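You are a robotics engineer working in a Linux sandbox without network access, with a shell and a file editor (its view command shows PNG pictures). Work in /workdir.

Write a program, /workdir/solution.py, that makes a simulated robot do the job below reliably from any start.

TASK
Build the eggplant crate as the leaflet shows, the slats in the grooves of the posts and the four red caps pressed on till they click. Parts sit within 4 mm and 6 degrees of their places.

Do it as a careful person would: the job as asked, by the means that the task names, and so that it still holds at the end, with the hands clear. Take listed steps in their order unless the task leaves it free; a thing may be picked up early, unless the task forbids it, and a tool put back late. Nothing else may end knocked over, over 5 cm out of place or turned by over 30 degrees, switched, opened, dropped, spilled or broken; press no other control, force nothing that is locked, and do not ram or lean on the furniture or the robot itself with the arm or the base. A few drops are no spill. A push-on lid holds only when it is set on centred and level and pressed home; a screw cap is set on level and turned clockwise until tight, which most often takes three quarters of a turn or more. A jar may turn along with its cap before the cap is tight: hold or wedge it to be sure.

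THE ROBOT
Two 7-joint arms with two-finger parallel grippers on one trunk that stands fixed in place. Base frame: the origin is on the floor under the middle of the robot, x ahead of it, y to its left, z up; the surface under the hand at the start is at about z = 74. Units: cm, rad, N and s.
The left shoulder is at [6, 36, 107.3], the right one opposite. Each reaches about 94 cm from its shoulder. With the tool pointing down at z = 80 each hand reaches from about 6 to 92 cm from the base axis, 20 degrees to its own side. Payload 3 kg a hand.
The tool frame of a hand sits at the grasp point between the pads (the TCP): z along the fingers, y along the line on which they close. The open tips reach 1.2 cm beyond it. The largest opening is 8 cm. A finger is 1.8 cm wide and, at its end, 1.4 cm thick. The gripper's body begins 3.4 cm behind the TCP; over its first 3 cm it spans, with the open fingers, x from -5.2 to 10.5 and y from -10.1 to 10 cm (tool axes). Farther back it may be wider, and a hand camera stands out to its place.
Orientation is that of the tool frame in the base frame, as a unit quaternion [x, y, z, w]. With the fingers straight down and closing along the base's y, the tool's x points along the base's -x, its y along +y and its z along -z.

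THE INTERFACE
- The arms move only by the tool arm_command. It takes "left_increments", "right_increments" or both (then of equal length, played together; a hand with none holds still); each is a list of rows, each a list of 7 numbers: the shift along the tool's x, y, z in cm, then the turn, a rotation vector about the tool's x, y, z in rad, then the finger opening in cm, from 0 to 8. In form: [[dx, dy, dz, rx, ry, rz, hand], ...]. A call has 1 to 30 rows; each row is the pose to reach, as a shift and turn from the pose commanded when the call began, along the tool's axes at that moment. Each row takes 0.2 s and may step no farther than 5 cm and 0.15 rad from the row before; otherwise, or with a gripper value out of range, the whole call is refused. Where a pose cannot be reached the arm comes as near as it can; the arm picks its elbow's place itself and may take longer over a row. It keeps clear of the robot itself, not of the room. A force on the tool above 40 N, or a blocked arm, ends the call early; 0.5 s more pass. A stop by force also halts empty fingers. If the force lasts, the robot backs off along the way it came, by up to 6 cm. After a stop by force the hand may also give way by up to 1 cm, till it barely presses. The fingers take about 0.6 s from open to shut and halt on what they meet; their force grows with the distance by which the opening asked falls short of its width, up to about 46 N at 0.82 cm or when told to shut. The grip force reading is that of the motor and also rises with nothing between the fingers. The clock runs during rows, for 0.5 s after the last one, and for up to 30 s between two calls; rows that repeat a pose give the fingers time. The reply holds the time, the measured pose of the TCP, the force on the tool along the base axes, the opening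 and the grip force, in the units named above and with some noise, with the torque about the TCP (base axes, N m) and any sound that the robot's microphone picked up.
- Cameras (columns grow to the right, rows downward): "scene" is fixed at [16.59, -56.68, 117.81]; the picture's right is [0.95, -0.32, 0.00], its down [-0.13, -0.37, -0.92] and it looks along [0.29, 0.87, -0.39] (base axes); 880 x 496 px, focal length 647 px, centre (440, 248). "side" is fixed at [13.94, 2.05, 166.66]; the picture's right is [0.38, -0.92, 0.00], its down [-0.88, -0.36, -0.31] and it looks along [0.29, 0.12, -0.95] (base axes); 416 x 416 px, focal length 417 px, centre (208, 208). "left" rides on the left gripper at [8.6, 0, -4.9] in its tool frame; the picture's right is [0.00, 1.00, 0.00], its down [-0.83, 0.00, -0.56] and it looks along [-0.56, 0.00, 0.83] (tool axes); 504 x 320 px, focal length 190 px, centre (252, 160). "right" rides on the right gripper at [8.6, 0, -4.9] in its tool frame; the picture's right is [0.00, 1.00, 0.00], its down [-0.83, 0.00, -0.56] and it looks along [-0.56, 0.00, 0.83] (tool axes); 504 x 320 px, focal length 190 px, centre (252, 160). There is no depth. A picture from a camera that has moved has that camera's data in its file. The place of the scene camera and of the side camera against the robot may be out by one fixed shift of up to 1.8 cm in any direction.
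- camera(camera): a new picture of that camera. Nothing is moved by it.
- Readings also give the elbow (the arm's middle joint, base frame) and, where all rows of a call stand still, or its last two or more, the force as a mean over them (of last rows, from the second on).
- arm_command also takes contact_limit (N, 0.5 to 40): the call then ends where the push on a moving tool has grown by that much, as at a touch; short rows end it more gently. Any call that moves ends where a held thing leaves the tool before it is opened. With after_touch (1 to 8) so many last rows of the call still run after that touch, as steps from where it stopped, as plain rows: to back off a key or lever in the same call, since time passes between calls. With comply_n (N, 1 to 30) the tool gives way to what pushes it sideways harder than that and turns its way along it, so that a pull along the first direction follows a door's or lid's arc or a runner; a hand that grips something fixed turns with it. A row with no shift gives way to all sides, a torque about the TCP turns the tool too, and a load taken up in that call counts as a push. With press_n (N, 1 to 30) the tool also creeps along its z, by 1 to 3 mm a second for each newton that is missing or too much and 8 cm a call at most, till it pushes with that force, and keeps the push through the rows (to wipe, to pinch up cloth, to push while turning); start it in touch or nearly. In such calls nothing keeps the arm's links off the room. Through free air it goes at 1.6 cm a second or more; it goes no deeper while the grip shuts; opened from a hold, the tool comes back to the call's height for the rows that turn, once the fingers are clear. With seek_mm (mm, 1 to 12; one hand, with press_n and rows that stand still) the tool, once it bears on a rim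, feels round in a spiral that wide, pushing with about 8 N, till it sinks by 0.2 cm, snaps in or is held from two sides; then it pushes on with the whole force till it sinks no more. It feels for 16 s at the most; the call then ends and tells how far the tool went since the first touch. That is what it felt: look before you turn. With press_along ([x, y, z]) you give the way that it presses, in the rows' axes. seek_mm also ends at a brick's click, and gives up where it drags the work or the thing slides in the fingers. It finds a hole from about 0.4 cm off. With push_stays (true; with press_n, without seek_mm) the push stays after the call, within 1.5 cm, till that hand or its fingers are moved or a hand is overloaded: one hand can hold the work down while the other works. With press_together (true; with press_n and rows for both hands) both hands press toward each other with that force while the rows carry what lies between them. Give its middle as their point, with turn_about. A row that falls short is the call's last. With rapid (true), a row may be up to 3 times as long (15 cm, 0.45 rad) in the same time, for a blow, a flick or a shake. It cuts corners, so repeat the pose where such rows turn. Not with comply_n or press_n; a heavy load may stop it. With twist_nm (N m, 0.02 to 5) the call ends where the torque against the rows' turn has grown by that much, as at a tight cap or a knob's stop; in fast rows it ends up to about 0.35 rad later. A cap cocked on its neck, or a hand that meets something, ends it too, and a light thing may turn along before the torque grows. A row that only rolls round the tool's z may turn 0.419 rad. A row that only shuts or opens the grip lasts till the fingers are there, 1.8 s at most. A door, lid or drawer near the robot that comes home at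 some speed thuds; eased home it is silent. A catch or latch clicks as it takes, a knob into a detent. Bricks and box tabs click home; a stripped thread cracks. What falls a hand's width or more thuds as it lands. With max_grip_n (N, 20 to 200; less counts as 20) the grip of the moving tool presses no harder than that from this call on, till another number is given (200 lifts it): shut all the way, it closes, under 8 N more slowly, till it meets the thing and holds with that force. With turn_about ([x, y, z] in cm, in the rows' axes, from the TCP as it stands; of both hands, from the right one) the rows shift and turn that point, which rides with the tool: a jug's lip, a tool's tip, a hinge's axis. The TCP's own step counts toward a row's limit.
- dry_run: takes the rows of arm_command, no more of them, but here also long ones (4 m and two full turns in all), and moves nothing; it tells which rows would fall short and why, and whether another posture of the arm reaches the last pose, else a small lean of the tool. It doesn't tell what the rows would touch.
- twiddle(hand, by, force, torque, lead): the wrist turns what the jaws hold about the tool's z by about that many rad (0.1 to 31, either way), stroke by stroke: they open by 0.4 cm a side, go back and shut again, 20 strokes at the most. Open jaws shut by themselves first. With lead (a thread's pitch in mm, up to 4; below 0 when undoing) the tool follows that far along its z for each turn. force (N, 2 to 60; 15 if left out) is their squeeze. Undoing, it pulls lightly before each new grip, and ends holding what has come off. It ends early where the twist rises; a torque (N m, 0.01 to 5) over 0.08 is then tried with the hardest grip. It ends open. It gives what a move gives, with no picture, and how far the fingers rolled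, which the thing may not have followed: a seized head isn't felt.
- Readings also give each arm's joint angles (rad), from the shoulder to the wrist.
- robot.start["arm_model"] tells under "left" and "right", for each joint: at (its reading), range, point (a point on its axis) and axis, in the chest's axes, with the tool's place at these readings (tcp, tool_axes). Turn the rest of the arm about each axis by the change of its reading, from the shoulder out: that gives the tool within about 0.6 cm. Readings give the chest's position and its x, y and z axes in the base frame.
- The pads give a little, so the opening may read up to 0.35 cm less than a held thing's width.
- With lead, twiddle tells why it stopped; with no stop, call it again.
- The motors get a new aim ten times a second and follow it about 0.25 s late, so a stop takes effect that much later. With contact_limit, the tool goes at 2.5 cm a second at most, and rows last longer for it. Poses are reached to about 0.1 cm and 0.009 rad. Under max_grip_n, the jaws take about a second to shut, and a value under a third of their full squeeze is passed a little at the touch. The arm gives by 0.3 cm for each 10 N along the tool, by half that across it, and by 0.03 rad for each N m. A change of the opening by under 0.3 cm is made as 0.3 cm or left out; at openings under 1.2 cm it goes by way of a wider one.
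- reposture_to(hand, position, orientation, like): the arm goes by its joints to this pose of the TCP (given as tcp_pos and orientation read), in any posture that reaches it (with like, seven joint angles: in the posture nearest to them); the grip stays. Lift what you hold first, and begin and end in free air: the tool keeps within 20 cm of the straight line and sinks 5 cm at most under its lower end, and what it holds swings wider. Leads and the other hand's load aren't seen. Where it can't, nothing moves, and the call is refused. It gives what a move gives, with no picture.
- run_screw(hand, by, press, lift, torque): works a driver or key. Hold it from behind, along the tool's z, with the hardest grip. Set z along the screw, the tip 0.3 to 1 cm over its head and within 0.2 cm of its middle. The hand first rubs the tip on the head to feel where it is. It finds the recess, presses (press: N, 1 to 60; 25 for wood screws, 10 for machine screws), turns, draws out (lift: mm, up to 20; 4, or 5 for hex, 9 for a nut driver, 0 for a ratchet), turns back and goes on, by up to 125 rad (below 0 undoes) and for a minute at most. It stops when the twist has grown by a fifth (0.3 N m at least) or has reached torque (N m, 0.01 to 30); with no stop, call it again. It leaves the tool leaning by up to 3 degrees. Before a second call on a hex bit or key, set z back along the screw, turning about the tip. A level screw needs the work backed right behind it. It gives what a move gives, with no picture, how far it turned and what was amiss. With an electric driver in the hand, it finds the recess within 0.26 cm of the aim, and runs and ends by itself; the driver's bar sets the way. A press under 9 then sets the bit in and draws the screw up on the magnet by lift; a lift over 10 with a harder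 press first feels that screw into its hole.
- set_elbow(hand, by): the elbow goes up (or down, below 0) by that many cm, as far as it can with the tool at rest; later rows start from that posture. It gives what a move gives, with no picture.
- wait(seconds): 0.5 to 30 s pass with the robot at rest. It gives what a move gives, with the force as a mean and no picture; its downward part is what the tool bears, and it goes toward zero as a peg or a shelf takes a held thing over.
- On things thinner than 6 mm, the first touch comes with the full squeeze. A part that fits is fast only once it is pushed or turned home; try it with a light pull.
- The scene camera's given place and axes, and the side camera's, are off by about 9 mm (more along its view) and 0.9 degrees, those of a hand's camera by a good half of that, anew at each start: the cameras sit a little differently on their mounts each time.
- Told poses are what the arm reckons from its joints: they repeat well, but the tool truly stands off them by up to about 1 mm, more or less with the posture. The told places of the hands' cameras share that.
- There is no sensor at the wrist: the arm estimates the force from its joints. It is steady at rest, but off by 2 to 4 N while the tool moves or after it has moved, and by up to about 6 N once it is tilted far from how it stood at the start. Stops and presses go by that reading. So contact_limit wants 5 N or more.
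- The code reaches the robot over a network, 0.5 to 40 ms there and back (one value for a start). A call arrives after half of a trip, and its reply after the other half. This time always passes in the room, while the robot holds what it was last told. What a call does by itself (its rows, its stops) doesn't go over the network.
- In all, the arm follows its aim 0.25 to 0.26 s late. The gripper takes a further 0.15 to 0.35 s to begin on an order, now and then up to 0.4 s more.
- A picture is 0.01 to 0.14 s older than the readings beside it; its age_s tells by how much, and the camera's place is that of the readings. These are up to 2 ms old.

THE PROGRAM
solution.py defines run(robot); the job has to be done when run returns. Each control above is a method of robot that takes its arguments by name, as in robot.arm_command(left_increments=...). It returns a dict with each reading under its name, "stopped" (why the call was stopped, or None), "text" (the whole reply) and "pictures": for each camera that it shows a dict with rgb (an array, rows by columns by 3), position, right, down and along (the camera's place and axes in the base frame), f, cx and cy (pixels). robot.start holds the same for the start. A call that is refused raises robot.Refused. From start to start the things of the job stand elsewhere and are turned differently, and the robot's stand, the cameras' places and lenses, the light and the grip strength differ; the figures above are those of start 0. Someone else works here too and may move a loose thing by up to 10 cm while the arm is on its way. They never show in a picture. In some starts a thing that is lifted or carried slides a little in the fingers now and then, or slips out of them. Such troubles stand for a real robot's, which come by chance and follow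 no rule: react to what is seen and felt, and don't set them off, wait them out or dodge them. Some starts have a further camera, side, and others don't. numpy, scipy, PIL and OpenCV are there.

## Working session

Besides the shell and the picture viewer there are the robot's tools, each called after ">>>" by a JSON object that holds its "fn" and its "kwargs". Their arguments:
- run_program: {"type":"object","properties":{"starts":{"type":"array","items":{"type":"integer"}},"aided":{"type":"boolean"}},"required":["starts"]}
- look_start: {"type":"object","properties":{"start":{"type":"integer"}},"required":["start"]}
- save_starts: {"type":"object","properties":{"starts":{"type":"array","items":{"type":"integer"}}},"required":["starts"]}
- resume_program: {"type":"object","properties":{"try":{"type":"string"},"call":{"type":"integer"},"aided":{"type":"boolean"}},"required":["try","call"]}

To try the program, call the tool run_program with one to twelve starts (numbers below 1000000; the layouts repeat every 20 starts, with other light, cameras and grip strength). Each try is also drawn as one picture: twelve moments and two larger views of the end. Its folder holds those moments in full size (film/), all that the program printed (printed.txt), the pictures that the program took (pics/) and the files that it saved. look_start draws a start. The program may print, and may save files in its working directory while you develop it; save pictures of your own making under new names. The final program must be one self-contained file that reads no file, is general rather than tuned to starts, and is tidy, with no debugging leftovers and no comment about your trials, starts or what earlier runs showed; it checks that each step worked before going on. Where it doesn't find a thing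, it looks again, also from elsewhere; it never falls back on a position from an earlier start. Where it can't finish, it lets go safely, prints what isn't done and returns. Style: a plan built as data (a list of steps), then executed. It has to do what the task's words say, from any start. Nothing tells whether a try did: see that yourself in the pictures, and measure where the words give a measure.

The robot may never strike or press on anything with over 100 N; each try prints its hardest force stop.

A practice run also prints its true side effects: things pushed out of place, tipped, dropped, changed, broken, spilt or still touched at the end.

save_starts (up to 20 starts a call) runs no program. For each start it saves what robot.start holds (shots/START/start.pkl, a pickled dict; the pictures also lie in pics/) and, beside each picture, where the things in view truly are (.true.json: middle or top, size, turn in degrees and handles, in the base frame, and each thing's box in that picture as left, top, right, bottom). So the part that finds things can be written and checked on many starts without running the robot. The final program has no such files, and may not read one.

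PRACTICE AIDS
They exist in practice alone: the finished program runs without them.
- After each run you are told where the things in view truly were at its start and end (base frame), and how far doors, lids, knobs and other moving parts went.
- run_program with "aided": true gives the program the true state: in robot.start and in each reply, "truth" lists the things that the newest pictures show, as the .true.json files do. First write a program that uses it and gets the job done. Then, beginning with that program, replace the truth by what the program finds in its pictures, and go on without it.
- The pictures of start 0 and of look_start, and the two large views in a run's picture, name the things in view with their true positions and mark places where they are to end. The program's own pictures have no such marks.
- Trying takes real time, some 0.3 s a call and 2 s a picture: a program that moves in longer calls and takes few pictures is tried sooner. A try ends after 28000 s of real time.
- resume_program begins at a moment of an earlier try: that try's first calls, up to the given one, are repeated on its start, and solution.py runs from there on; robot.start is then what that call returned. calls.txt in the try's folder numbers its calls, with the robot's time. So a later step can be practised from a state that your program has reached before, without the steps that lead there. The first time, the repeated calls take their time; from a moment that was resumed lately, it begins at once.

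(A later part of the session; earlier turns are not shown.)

View /workdir/v/b.png

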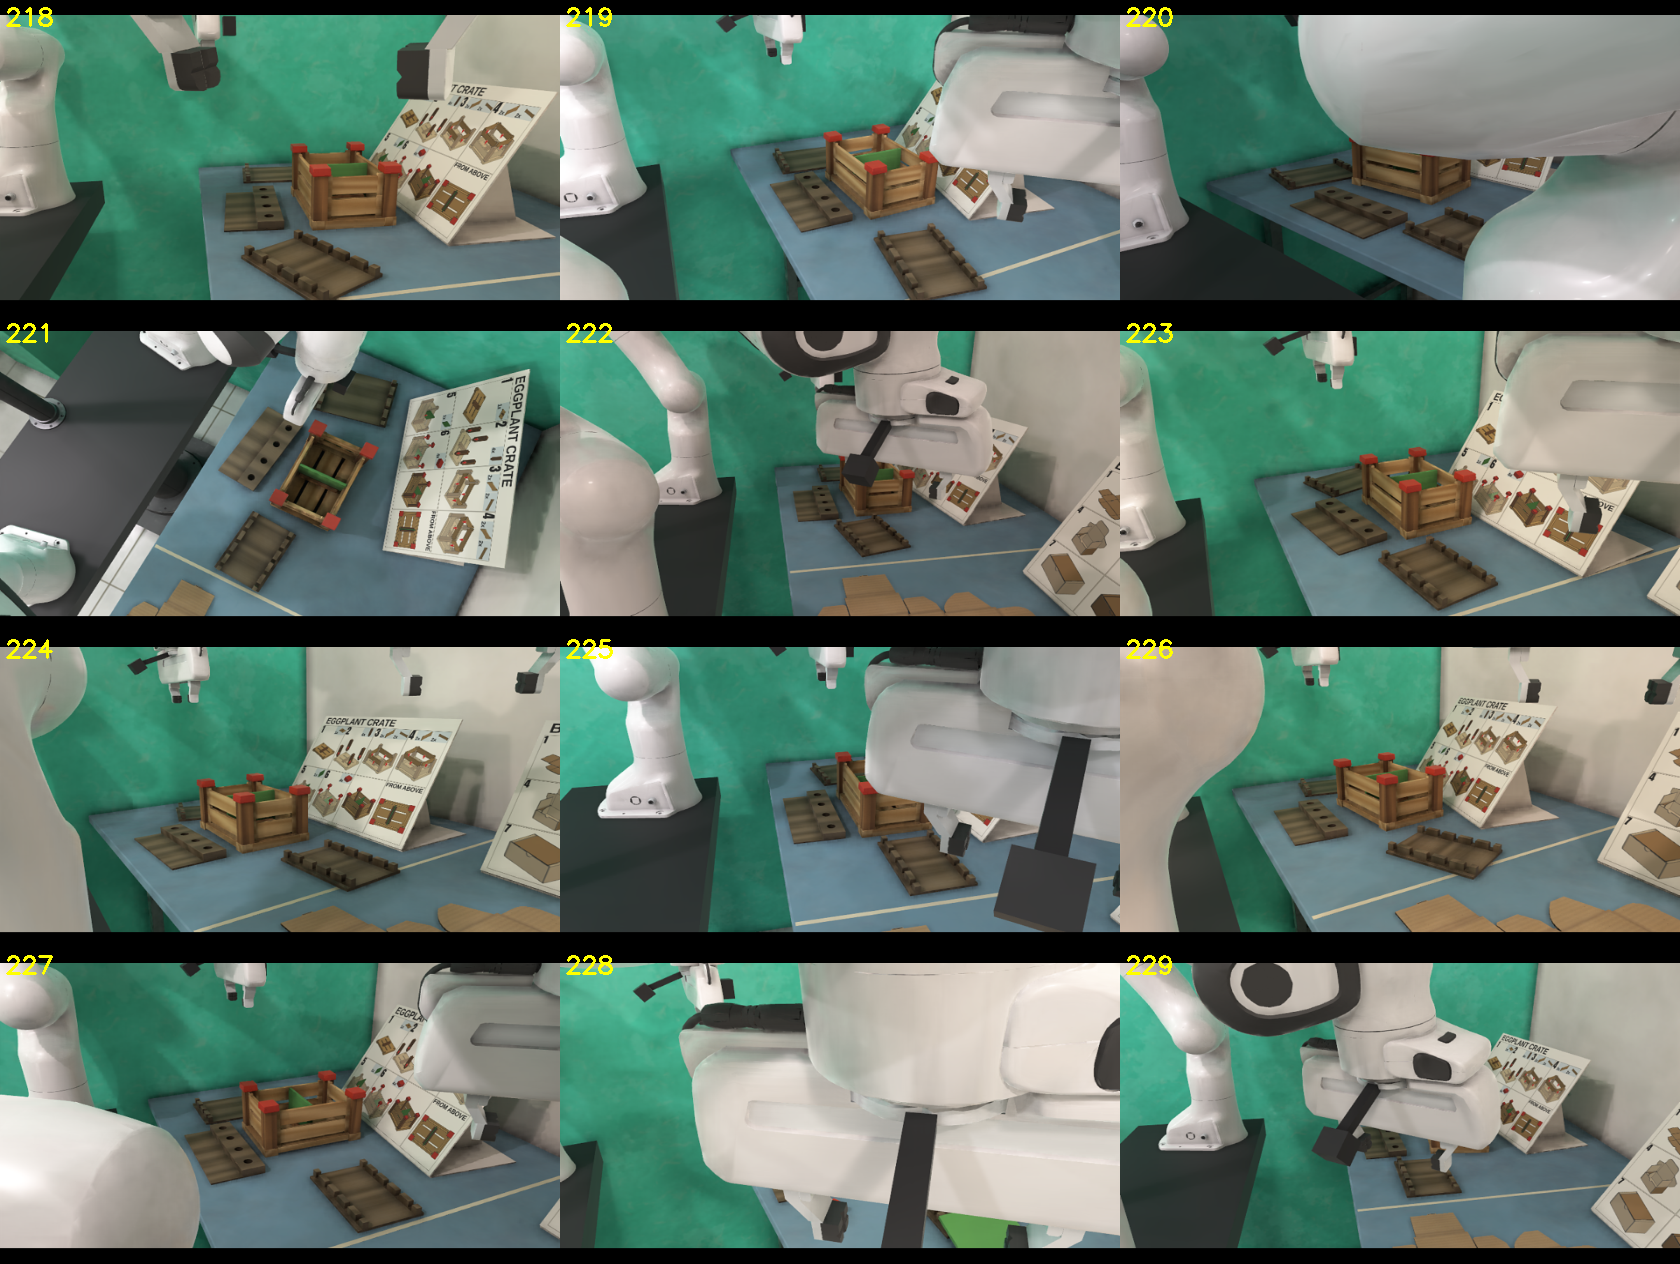

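View /workdir/v/a.png

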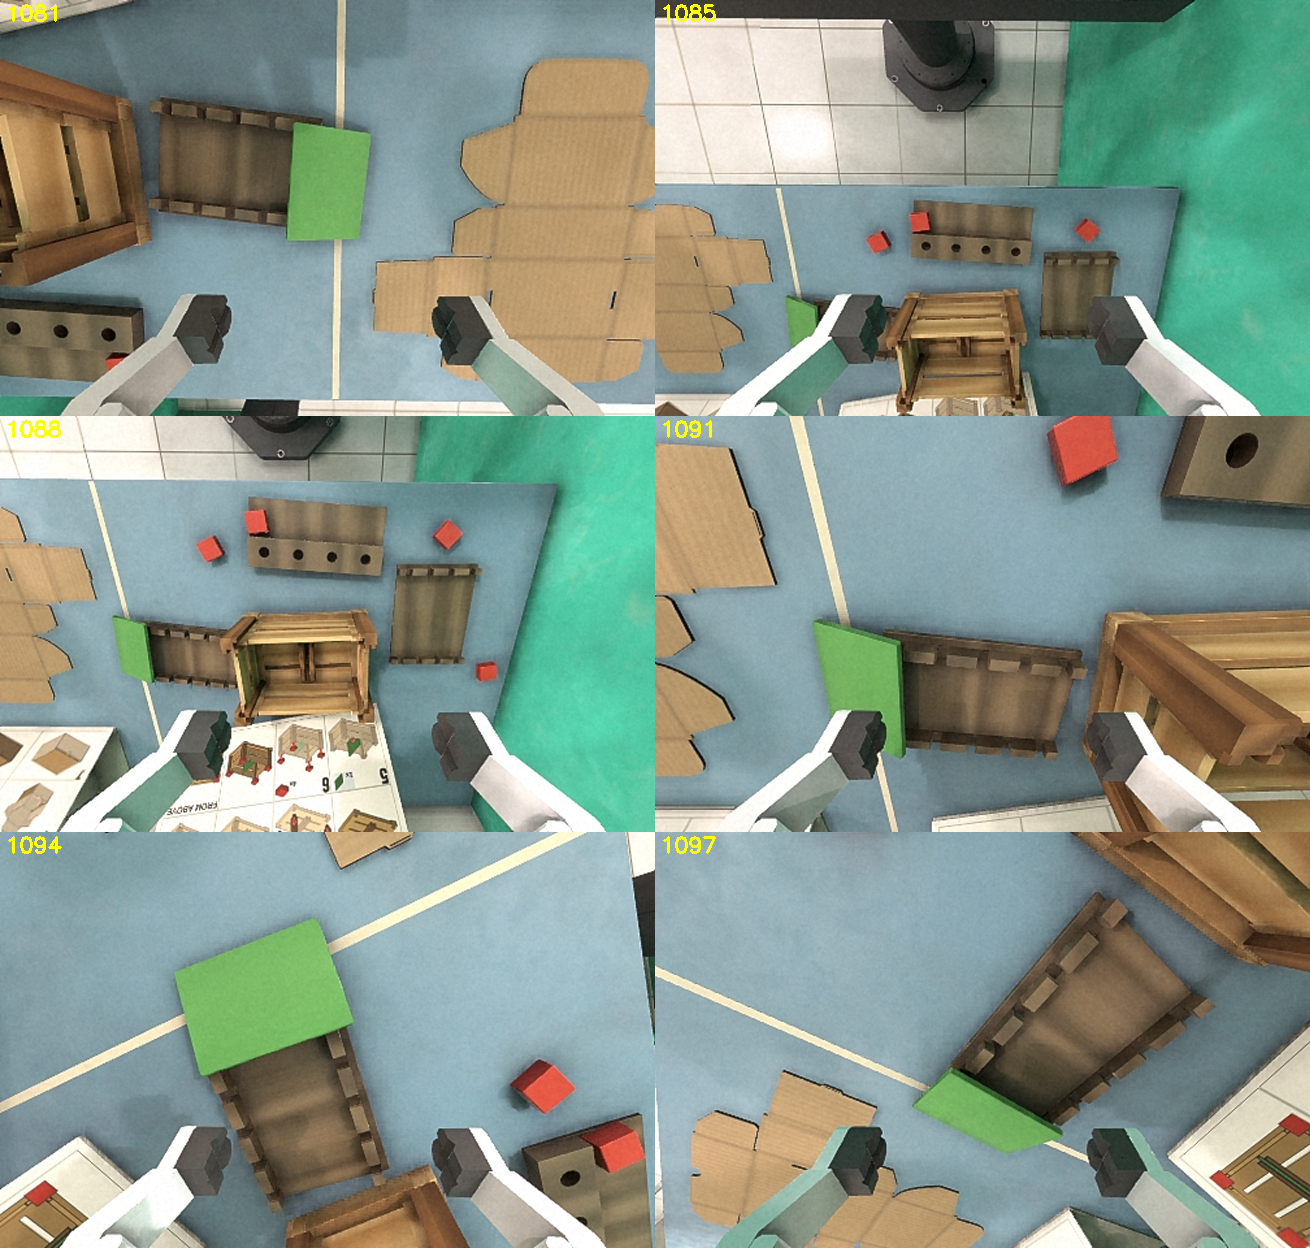

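```bash
cd /workdir && cat parts/b_kit.py parts/f_plan.py
```

```text
# ------------------------------------------------------------------ the kit and the hand

TABLE = 74.0
TABLE_AREA = (20, -26), (95, 70)
TABLE_WARMTH = -0.26                    # the log of its red over its blue
WORK_WIDTH = 73.0                       # from the wall to just past the tape line
DECK = 1.8                              # top of the crate's floor
CORNER = (9.5, 6.2)                     # the sockets, from the floor's middle
POST_HEIGHT, TENON, SLAT_HEIGHT, DIVIDER_HEIGHT, CAP_HEIGHT, CAP_DEPTH = 9.7, 1.5, 4.4, 8.2, 1.55, 0.8
LONG, SHORT = 17.8, 11.2
RACK_BED, RACK_PITCH = 0.8, 3.4


def floor_shape(socket=0.73):
    x, y = CORNER
    pieces = [box(-8.1, 8.1, -2.2, 2.2, 0, DECK)]
    for a in SIGNS:
        pieces += [box(a * 8.1, a * 10.9, socket - y, y - socket, 0, DECK), box(-8.1, 8.1, a * 3.0, a * 7.4, 0, DECK),
                   box(a * 0.5, a * 1.23, -4.95, 4.95, DECK, 3.2)]
        for b in SIGNS:
            beside = b * (y - socket), b * (y + socket), 0, DECK
            pieces += [box(a * 8.1, a * 10.9, b * (y + socket), b * 7.6, 0, DECK),
                       box(a * 8.1, a * (x - socket), *beside), box(a * (x + socket), a * 10.9, *beside)]
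    return Shape(pieces)


def post_shape(groove=0.4, tenon=0.665, bevel=0.12):
    """Origin in the middle of the shoulder; the grooves face +x and +y."""
    def lip(x0, x1, y0, y1):
        return loft((0, x0, x1, y0, y1), (POST_HEIGHT - 0.28, x0, x1, y0, y1),
                    (POST_HEIGHT, x0 + bevel, x1 - bevel, y0 + bevel, y1 - bevel))
    tip = tenon - bevel
    return Shape([box(-1.2, 0.5, -1.2, 0.5, 0, POST_HEIGHT),
                  lip(0.38, 1.2, -1.2, -groove), lip(-1.2, -groove, 0.38, 1.2), lip(groove, 1.2, groove, 1.2),
                  loft((0, -tenon, tenon, -tenon, tenon), (0.3 - TENON, -tenon, tenon, -tenon, tenon), (-TENON, -tip, tip, -tip, tip))])


def board(x0, x1, height, bevel=0.08):
    whole, slim = (x0, x1, -0.35, 0.35), (x0 + bevel, x1 - bevel, bevel - 0.35, 0.35 - bevel)
    return loft((0, *slim), (0.3, *whole), (height - 0.3, *whole), (height, *slim))


def slat_shape(length):
    """Origin in the middle of the foot, x along the slat."""
    end = length / 2
    return Shape([box(1.6 - end, end - 1.6, -0.35, 0.35, 0.5, SLAT_HEIGHT - 0.5),
                  board(-end, 1.6 - end, SLAT_HEIGHT), board(end - 1.6, end, SLAT_HEIGHT)])


def cap_shape(outer=1.53, inner=1.25):
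    """Origin in the middle of the socket's rim."""
    walls = [box(a * inner, a * outer, -outer, outer, 0, CAP_DEPTH) for a in SIGNS]
    walls += [box(-inner, inner, a * inner, a * outer, 0, CAP_DEPTH) for a in SIGNS]
    return Shape([box(-outer, outer, -outer, outer, CAP_DEPTH, CAP_HEIGHT), *walls], 0.15)


def rack_slots(count):
    return [RACK_PITCH * ((count - 1) / 2 - k) for k in range(count)]


def rack_shape(length, count):
    end, side = length / 2, RACK_PITCH * count / 2 - 0.1
    cuts = [side] + [y + d for y in rack_slots(count) for d in (0.5, -0.5)] + [-side]
    return Shape([box(-end - 0.35, end + 0.35, -side, side, 0, 0.62)] +
                 [box(a * (end - 1.3), a * (end - 0.3), y0, y1, 0.62, 2.07) for a in SIGNS for y0, y1 in zip(cuts[::2], cuts[1::2])])


SHAPES = {
    'floor': floor_shape(),
    'post': post_shape(),
    'long slat': slat_shape(LONG),
    'short slat': slat_shape(SHORT),
    'divider': Shape([board(-5.67, 5.67, DIVIDER_HEIGHT, 0.06)]),
    'cap': cap_shape(),
    'post rack': Shape([box(-2.3, 2.3, -10.8, 10.8, 0, 1.95), box(-8.05, -2.3, -10.8, 10.8, 0, 0.4)]),
    'long rack': rack_shape(LONG, 4),
    'short rack': rack_shape(SHORT, 5),
    'leaflet': Shape([apply(shift(z=0.55) @ turn('y', 29.6), box(0, 0.15, -20.9, 20.9, 0, 30.3))], 0.5),
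}

# The parts: how many there are, and what they look like.
KIT = {'long slat': (4, 'wood'), 'post': (4, 'wood'), 'short slat': (4, 'wood'), 'divider': (1, 'green'), 'cap': (4, 'red')}
QUARTERS = (0, 90, 180, 270)


def turns_of(kind, yaws, flips=(0,)):
    """Turns of a part about its middle."""
    middle = shift(*SHAPES[kind].middle)
    return [middle @ turn('z', yaw) @ turn('x', flip) @ inv(middle) for flip in flips for yaw in yaws]


# The turns that leave a part the same, and those that leave it nearly the same to look at.
ALIKE = {'post': [np.eye(4)], 'cap': turns_of('cap', QUARTERS),
         **{kind: turns_of(kind, (0, 180), (0, 180)) for kind in ('long slat', 'short slat', 'divider')}}
MISTAKABLE = {'post': [shift(z=z) @ T for z in (0, -1.5, 1.5) for T in turns_of('post', QUARTERS, (0, 180))],
              'cap': turns_of('cap', (0, 90), QUARTERS),
              **{kind: [shift(x, 0, z) for x in (0, -1.5, 1.5) for z in (0, -0.5, 0.5)] for kind in ('long slat', 'short slat', 'divider')}}

# What each rack holds when it is full, and where.
RACKS = {
    'long rack': [('long slat', shift(0, y, RACK_BED)) for y in rack_slots(4)],
    'short rack': [(kind, shift(0, y, RACK_BED)) for kind, y in zip(['short slat'] * 4 + ['divider'], rack_slots(5))],
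    'post rack': [('post', shift(0, y, 1.95)) for y in (8.1, 2.7, -2.7, -8.1)],
}

# How a slat stands that has tipped against either side of its slot.
TIPPED = [shift(z=1.0) @ turn('x', lean) @ shift(z=-0.92) for lean in (-11, 11)]

# About where the hand camera sits, in the tool frame.
MOUNT = frame(np.array([(0, 1, 0), (-0.8268, 0, -0.5625), (-0.5625, 0, 0.8268)]).T, (8.6, 0, -4.9))

HAND_BODY = [
    loft((-3.4, -1.7, 1.7, -9.4, 9.4), (-4.5, -2.0, 2.0, -10.3, 10.1), (-9.0, -3.2, 3.2, -10.3, 10.2), (-12.5, -3.2, 3.2, -9.5, 10.2)),
    box(-5.25, -2.0, -1.7, 1.7, -8.2, -4.5),                                            # box on its back
    np.array([(x, y, z) for x, z in ((9.25, -4.8), (11.1, -7.2), (9.2, -8.6), (7.4, -6.1)) for y in (-1.25, 1.25)]),    # camera
    np.array([(x, y, z) for x, z in ((2.5, -9.0), (8.0, -6.7), (8.4, -7.7), (2.9, -10.0)) for y in (-0.5, 0.5)]),       # its stalk
    box(-6.0, 5.0, -9.3, 5.0, -16.0, -10.7), box(-6.0, 6.0, -6.0, 6.0, -27.0, -16.0),   # wrist
]


def finger_pieces(opening):
    half = opening / 2
    return [piece * (1, side, 1) for side in SIGNS for piece in (
        box(-0.9, 0.9, half, half + 1.4, -0.7, 1.2),
        loft((-0.6, -0.95, 0.95, half + 0.5, half + 1.45), (-2.3, -1.05, 1.05, half + 0.3, half + 2.55),
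             (-3.5, -1.05, 1.05, half + 0.3, half + 2.55)))]


@lru_cache(maxsize=None)
def finger_shape(opening):
    return Shape(finger_pieces(opening), 1.0)


def pad_shape():
    """The dark pads of the open fingers as the hand's camera sees them, without their rounded inner edges."""
    shape = Shape([loft((-0.55, -0.9, 0.9, 4 * side, 4.87 * side), (0.96, -0.9, 0.9, 4 * side, 4.96 * side)) for side in SIGNS], 0.15)
    shape.step = shape.step * (abs(shape.points[:, 1]) > 4.25)
    return shape


@lru_cache(maxsize=None)
def hand_shape(opening):
    return Shape(HAND_BODY + finger_pieces(opening), 3.0)


# ------------------------------------------------------------------ grips

def tightness(relief, points):
    """0 with room all round the points, more as it gets tight, infinite without room."""
    gap = relief.wall_gap(points)
    for cost, margin in ((0, 0.875), (1, 0.5), (3, 0.25)):
        if gap > margin and relief.rise(points, margin) < -0.2:
            return cost
    return np.inf


def strain(arm, pose, *heights):
    """What speaks against the arm's going to the pose and to these heights over it."""
    lean = 180 - lean_of(pose)
    ease = min(arm.ease(raised(pose, height)) for height in (0, *heights)) if lean < 92 else 0
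    return 3 * (1 - ease) + 0.08 * max(lean - 35, 0) if ease > 0.1 else np.inf


class Grip:
    """A way to take a thing. tool: the tool's pose in its frame; nudge: how the shutting fingers turn it first.

    A grip that isn't firm may leave the thing at any angle in the fingers. A shallow one needs the tips right down on what it lies on."""

    def __init__(self, tool, nudge, width, opening, cost, firm=True, shallow=False):
        self.tool, self.approach, self.width, self.opening = tool, nudge @ tool, width, round(opening, 1)
        self.cost, self.firm, self.shallow = cost, firm, shallow


def grips_from_above(width, opening, top, bite, along=(0,), across=(0,), yaws=(0, 180), pitches=range(-30, 31, 5), nudges=()):
    """Grips whose tips go as far as bite under the top. A nudge is (axis, degrees, extra opening)."""
    grips = []
    for x, y, yaw, pitch, (axis, angle, extra) in itertools.product(along, across, yaws, pitches, [('x', 0, 0), *nudges]):
        tips = 1.2 * np.cos(np.radians(pitch)) + 0.9 * abs(np.sin(np.radians(pitch)))
        cost = 0.25 * np.hypot(x, y) + 0.04 * abs(pitch - 5) + 4 * extra
        grips.append(Grip(tool_pose(x, y, top - bite + tips, yaw, pitch), turn(axis, angle), width, opening + extra, cost))
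    return sorted(grips, key=lambda grip: grip.cost)


def rack_grips(length, count):
    """Grips on the teeth beside a rack's slots."""
    across = [y + aside for y in rack_slots(count - 1) for aside in (0, -0.5, 0.5)] + [side * (RACK_PITCH * count / 2 + 0.3) for side in SIGNS]
    return grips_from_above(1.0, 3.0, 2.07, 1.0, (0.8 - length / 2, length / 2 - 0.8), across, (90, 270), range(-30, 31, 10))


LEANS = [('x', 5, 0.3), ('x', -5, 0.3)]

# The grips for things that stand as they should.
GRIPS = {
    'post': grips_from_above(2.4, 4.0, POST_HEIGHT, 2.6, yaws=QUARTERS),
    'long slat': grips_from_above(0.7, 1.9, SLAT_HEIGHT - 0.5, 1.8, (0, -2, 2, -4, 4, -6, 6), nudges=LEANS),
    'short slat': grips_from_above(0.7, 1.9, SLAT_HEIGHT - 0.5, 1.8, (0, -1, 1, -2, 2, -2.5, 2.5, -3, 3), nudges=LEANS),
    'divider': grips_from_above(0.7, 2.4, DIVIDER_HEIGHT, 2.0, (0, -2, 2)),
    'cap': grips_from_above(3.1, 4.6, CAP_HEIGHT, 1.3, yaws=QUARTERS, pitches=range(-30, 46, 5), nudges=[('z', 8, 0.3), ('z', -8, 0.3)]),
    'long rack': rack_grips(LONG, 4),
    'short rack': rack_grips(SHORT, 5),
}


class Pinch:
    """Two opposite faces of a part, round a point between them. The fingers set them square if they are off by less than give."""

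    def __init__(self, kind, axis, width, point, give=-1):
        self.axis, self.width, self.point, self.give = np.eye(3)[axis], width, np.array(point, float), give
        grid = np.mgrid[-2.45:2.5:0.1, -2.45:2.5:0.1].reshape(2, -1).T @ np.delete(np.eye(3), axis, 0) + point
        self.faces = [face[SHAPES[kind].depth(face) > 0] for face in (grid + side * (width / 2 - 0.1) * self.axis for side in SIGNS)]

    def area(self, tool):
        """How much of the faces, in square cm, the pads of a tool at this pose would cover."""
        seen = [apply(inv(tool), face) for face in self.faces]
        return 0.01 * min(((abs(face[:, 0]) < 0.9) & (abs(face[:, 2] - 0.3) < 0.9)).sum() for face in seen)


def slat_pinches(kind, length):
    places = np.linspace(1.1 - length / 2, length / 2 - 1.1, int(length / 1.6))
    return [Pinch(kind, 1, 0.7, (x, 0, SLAT_HEIGHT / 2), 22) for x in places] + \
           [Pinch(kind, 2, 3.4 if abs(x) < length / 2 - 2.4 else SLAT_HEIGHT, (x, 0, SLAT_HEIGHT / 2)) for x in places]


PINCHES = {
    'post': [Pinch('post', axis, 2.4, (0, 0, z), 9) for axis in (0, 1) for z in (1.0, 3.0, 5.0, 7.0, 8.6)],
    'long slat': slat_pinches('long slat', LONG),
    'short slat': slat_pinches('short slat', SHORT),
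    'divider': [Pinch('divider', 1, 0.7, (x, 0, z), 22) for x in (-4.4, -2, 0, 2, 4.4) for z in (1.2, 4.1, 7.0)],
    'cap': [Pinch('cap', axis, 3.1, (0, 0, z), 9) for axis in (0, 1) for z in (0.2, 0.8, 1.45)] + [Pinch('cap', 2, CAP_HEIGHT, (0, 0, 0.78))],
}


def loose_grips(part, relief):
    """The grips that there is room for on a part that lies any way up. The relief includes the part."""
    grips, skews = [], (0, -8, 8, -25, 25, 45) if part.kind == 'cap' else (0, -8, 8)
    for pinch, side in itertools.product(PINCHES[part.kind], SIGNS):
        point, axis = apply(part.pose, pinch.point), part.pose[:3, :3] @ pinch.axis * side
        slope, yaw = np.degrees(np.arcsin(axis[2].clip(-1, 1))), np.degrees(np.arctan2(-axis[0], axis[1]))
        rolls = {round(slope - np.clip(slope, -less, less)) for less in (0, 8, 20, 50)}
        for roll, skew, pitch in itertools.product([roll for roll in rolls if abs(roll) < 35], skews, range(-60, 61, 10)):
            axes = turn('z', yaw + skew) @ turn('x', roll) @ turn('y', pitch) @ frame(DOWN)
            off = np.degrees(np.arccos(min(axes[:3, 1] @ axis, 1)))
            way = unit(UP - axes[2, 1] * axes[:3, 1])
            for extra in (1.3, 2.2, 3.2)[:1 + int(off > 5) + int(off > 15)] if off < 52 else ():
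                opening = round(pinch.width + extra, 1)
                rise = max(relief.rise(apply(shift(*point) @ axes, hand_skin(opening)), 0.25) + 0.22, 0)
                approach = inv(part.pose) @ shift(*(point + way * rise / way[2])) @ axes
                area = pinch.area(approach) if rise < 3.5 else 0
                if area > 0.25:
                    firm, middle = off <= pinch.give and area > 0.8, shift(*pinch.point)
                    squaring = unit(np.cross(pinch.axis * side, approach[:3, 1])) * np.radians(off) * (off < 40 or pinch.width < 1)
                    nudge = middle @ twist(np.r_[0, 0, 0, squaring]) @ inv(middle)
                    cost = 0.2 * np.linalg.norm(point - part.middle) + 0.03 * abs(pitch) + 0.08 * (off + abs(roll)) + 3 * max(1.8 - area, 0)
                    grips.append(Grip(inv(nudge) @ approach, nudge, pinch.width, opening, cost, firm, rise > 0 and area < 1.2))
                    break
    return sorted(grips, key=lambda grip: grip.cost)


def righted(pose, most=7):
    """The pose of a slat that has tipped in its slot, turned back so far that it can't jam there."""
    roll = roll_of(pose)
    return pose @ shift(z=0.9) @ turn('x', np.clip(roll, -most, most) - roll) @ shift(z=-0.9)


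def leanings(kind, pose):
    """The ways in which a part may stand in the crate's seat at this pose: the divider has room to lean between its rails."""
    return [pose @ shift(z=0.7) @ turn('x', lean) @ shift(z=-0.7) for lean in ((0, -4, 4, -8, 8, -11, 11) if kind == 'divider' else (0,))]


def is_askew(part):
    """Whether the part is the divider, and leans so far that it may tip over against a rail."""
    return part.kind == 'divider' and abs(roll_of(part.pose)) > 2.5


def lying(part):
    """The part as it would lie flat on the bare table."""
    axes = part.pose[:3, {'post': [0, 1], 'cap': [0, 1, 2]}.get(part.kind, [1])].T
    axis = max([*axes, *-axes], key=lambda axis: axis[2])
    pose = twist(np.r_[part.middle, unit(np.cross(axis, UP)) * np.arccos(min(axis[2], 1))]) @ shift(*-part.middle) @ part.pose
    return Thing(part.kind, shift(z=TABLE - apply(pose, part.shape.corners)[:, 2].min()) @ pose)


def heading(part):
    """The way that a part's length runs over the table, in degrees."""
    x, y, _ = part.pose[:3, np.ptp(part.shape.corners, axis=0).argmax()]
    return np.degrees(np.arctan2(y, x))


def touches(part, alone):
    """Tool poses that set the fingertips on top of a part, the best first. alone: the part's own relief."""
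    long_way = np.eye(3)[np.ptp(part.shape.corners, axis=0).argmax()] * (part.shape.radius - 2.6)
    steep = itertools.product((0,), (0, 20, -20, 40), (0, -0.8, 0.8), range(0, 360, 30))
    slanting = itertools.product((0, 20, -20), (50, -40), (0,), range(0, 360, 10))
    for roll, pitch, along, yaw in itertools.chain(steep, slanting):
        spot = apply(part.pose, part.shape.middle + along * long_way) * (1, 1, 0)
        tips = tool_pose(*spot[:2], alone.rise(spot[None], 1.5), heading(part) + yaw, pitch, roll)
        yield tips @ shift(0.9 * np.sign(pitch), 1.4 * np.sign(roll), -1.2)


def shortest_way(yaw, passable, arrived, step=1.5, most=24):
    """The fewest level shifts, on a grid turned by yaw, that lead over passable ones to one that has arrived."""
    axes, ways, queue = step * turn('z', yaw)[:2, :2], {(0, 0): []}, [(0, 0)]
    for cell in queue:
        if len(ways[cell]) > 1 and arrived(*axes @ cell):
            return ways[cell]
        for move in sorted(itertools.product((-1, 0, 1), repeat=2), key=lambda move: np.hypot(*move)):
            near = cell[0] + move[0], cell[1] + move[1]
            if near not in ways and len(ways[cell]) < most:
                ways[near] = ways[cell] + [shift(*axes @ near)]
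                queue += [near] * bool(passable(*axes @ near))
    return None


# ------------------------------------------------------------------ places for parts

class Seat:
    """The place of a part on a base: the floor, a rack or, with None, the table. entry: how far over it the part first meets that."""

    def __init__(self, name, kind, pose, entry, base='floor', posts=(), may_fall=0.0, turns=None, cost=0.0):
        self.name, self.kind, self.pose, self.entry, self.base = name, kind, pose, entry, base
        self.posts, self.may_fall, self.turns, self.cost = posts, may_fall, turns or ALIKE[kind], cost
        self.stances = [np.eye(4)] + TIPPED * (base in ('long rack', 'short rack'))

    def ways_in(self, pose, tool):
        """Ways for the tool, from just over the seat at this pose till the part is caught in it; tool: its pose at the very end.

        A slat goes between the posts one end first, and leans on that post while the other end follows."""
        if len(self.posts) < 2:
            return [[raised(tool, self.entry + 0.25), raised(tool, max(self.entry - 0.6, 0))]]
        tilt = np.degrees(0.9 / np.ptp(SHAPES[self.kind].corners[:, 0]))
        stops = (-0.2, 0.75, tilt), (-0.2, 0, tilt), (0.2, 0, tilt), (0.2, -0.9, tilt), (0, -1.4, 0)
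        return [[pose @ shift(end * x, 0, self.entry + z) @ turn('y', end * angle) @ inv(pose) @ tool for x, z, angle in stops] for end in SIGNS]

    def release(self, relief, tool, opening):
        """What speaks against letting go with the tool at this pose, and how much higher it must stay for want of room."""
        best = (np.inf, self.may_fall)
        for height in np.arange(0, self.may_fall + 0.01, 0.4):
            if 2 * height < best[0]:
                cost = tightness(relief, apply(raised(tool, height), hand_skin(round(opening, 1)))) + 2 * height
                best = (cost, height) if cost < best[0] else best
        return best


VICE = frame(np.array([(0, 0, 1), (1, 0, 0), (0, 1, 0)]).T, (47, 2, 99))


class Vice(Seat):
    """The right hand, held level and rolled by some degrees, as a place for a slat: it takes the slat's end, to turn it on edge."""

    def __init__(self, kind, roll):
        self.tool, corners = VICE @ turn('z', roll), SHAPES[kind].corners
        pose = self.tool @ turn('y', -90) @ shift(corners[:, 0].max() - 1.0, 0, -corners[:, 2].max() / 2)
        super().__init__('right hand', kind, pose, 0, None, cost=3)
        self.hand = cKDTree(apply(self.tool, hand_skin(2.6)))

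    def release(self, relief, tool, opening):
        gap = self.hand.query(apply(tool, hand_skin(round(opening, 1))[::3]), distance_upper_bound=3)[0].min()
        return (max(3 - gap, 0) + 0.06 * (180 - lean_of(tool)) if gap > 0.9 else np.inf), 0.0


def rack_seats(kind):
    entry, turns = (TENON, turns_of(kind, QUARTERS)) if kind == 'post' else (1.3, None)
    return [Seat('rack', kind, place, entry, rack, turns=turns, cost=2)
            for rack, held in RACKS.items() if kind in dict(held) for _, place in held]


def table_seats(kind, spot):
    """Ways to lay a part down at a spot on the table, the more costly the farther it then is from standing as it should."""
    shape, seats = SHAPES[kind], []
    lies = {'post': [(90, 15)], 'cap': [(0, 6), (90, 16), (180, 31)]}.get(kind, [(0, 10), (90, 25)])
    for (tilt, cost), yaw in itertools.product(lies, range(0, 360, 30)):
        pose = turn('z', yaw) @ turn('y' if kind in ('post', 'cap') else 'x', tilt) @ shift(*-shape.middle)
        pose = shift(*spot, TABLE - apply(pose, shape.corners)[:, 2].min()) @ pose
        seats.append(Seat('table', kind, pose, 0.5, None, may_fall=0.8, turns=turns_of(kind, QUARTERS) if kind == 'post' else None, cost=cost))
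    return seats


def post_seat(a, b):
    yaw = {(-1, -1): 0, (1, -1): 90, (1, 1): 180, (-1, 1): -90}[a, b]
    return Seat(('post', a, b), 'post', upright(a * CORNER[0], b * CORNER[1], DECK, yaw), TENON)


def slat_seat(length, side, ring):
    kind, z = length + ' slat', ring * SLAT_HEIGHT
    pose = upright(0, side * CORNER[1], DECK + z) if length == 'long' else upright(side * CORNER[0], 0, DECK + z, 90)
    posts = [('post', end, side) if length == 'long' else ('post', side, end) for end in SIGNS]
    return Seat((kind, side, ring), kind, pose, POST_HEIGHT - z, posts=posts, may_fall=4.0 if ring == 0 else 0.0)


def cap_seat(a, b):
    pose = shift(a * CORNER[0], b * CORNER[1], DECK + POST_HEIGHT - CAP_DEPTH)
    return Seat(('cap', a, b), 'cap', pose, CAP_DEPTH, posts=[('post', a, b)])


# ------------------------------------------------------------------ the plan

CORNERS = list(itertools.product(SIGNS, SIGNS))

PLAN = [
    ('survey',),
    *(('fit_part', post_seat(*corner)) for corner in CORNERS),
    *(('fit_part', slat_seat(length, side, ring)) for ring in (0, 1) for length in ('long', 'short') for side in SIGNS),
    ('fit_part', Seat(('divider',), 'divider', upright(0, 0, DECK, 90), POST_HEIGHT)),
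    ('restore_racks',),
    *(('fit_part', cap_seat(*corner)) for corner in CORNERS),
    ('restore_racks',),
    ('check_divider',),
    ('clear_hands',),
]

SEATS = [step[1] for step in PLAN if step[0] == 'fit_part']
MAX_MISHAPS = 10                        # in a row, without a further part set in
```

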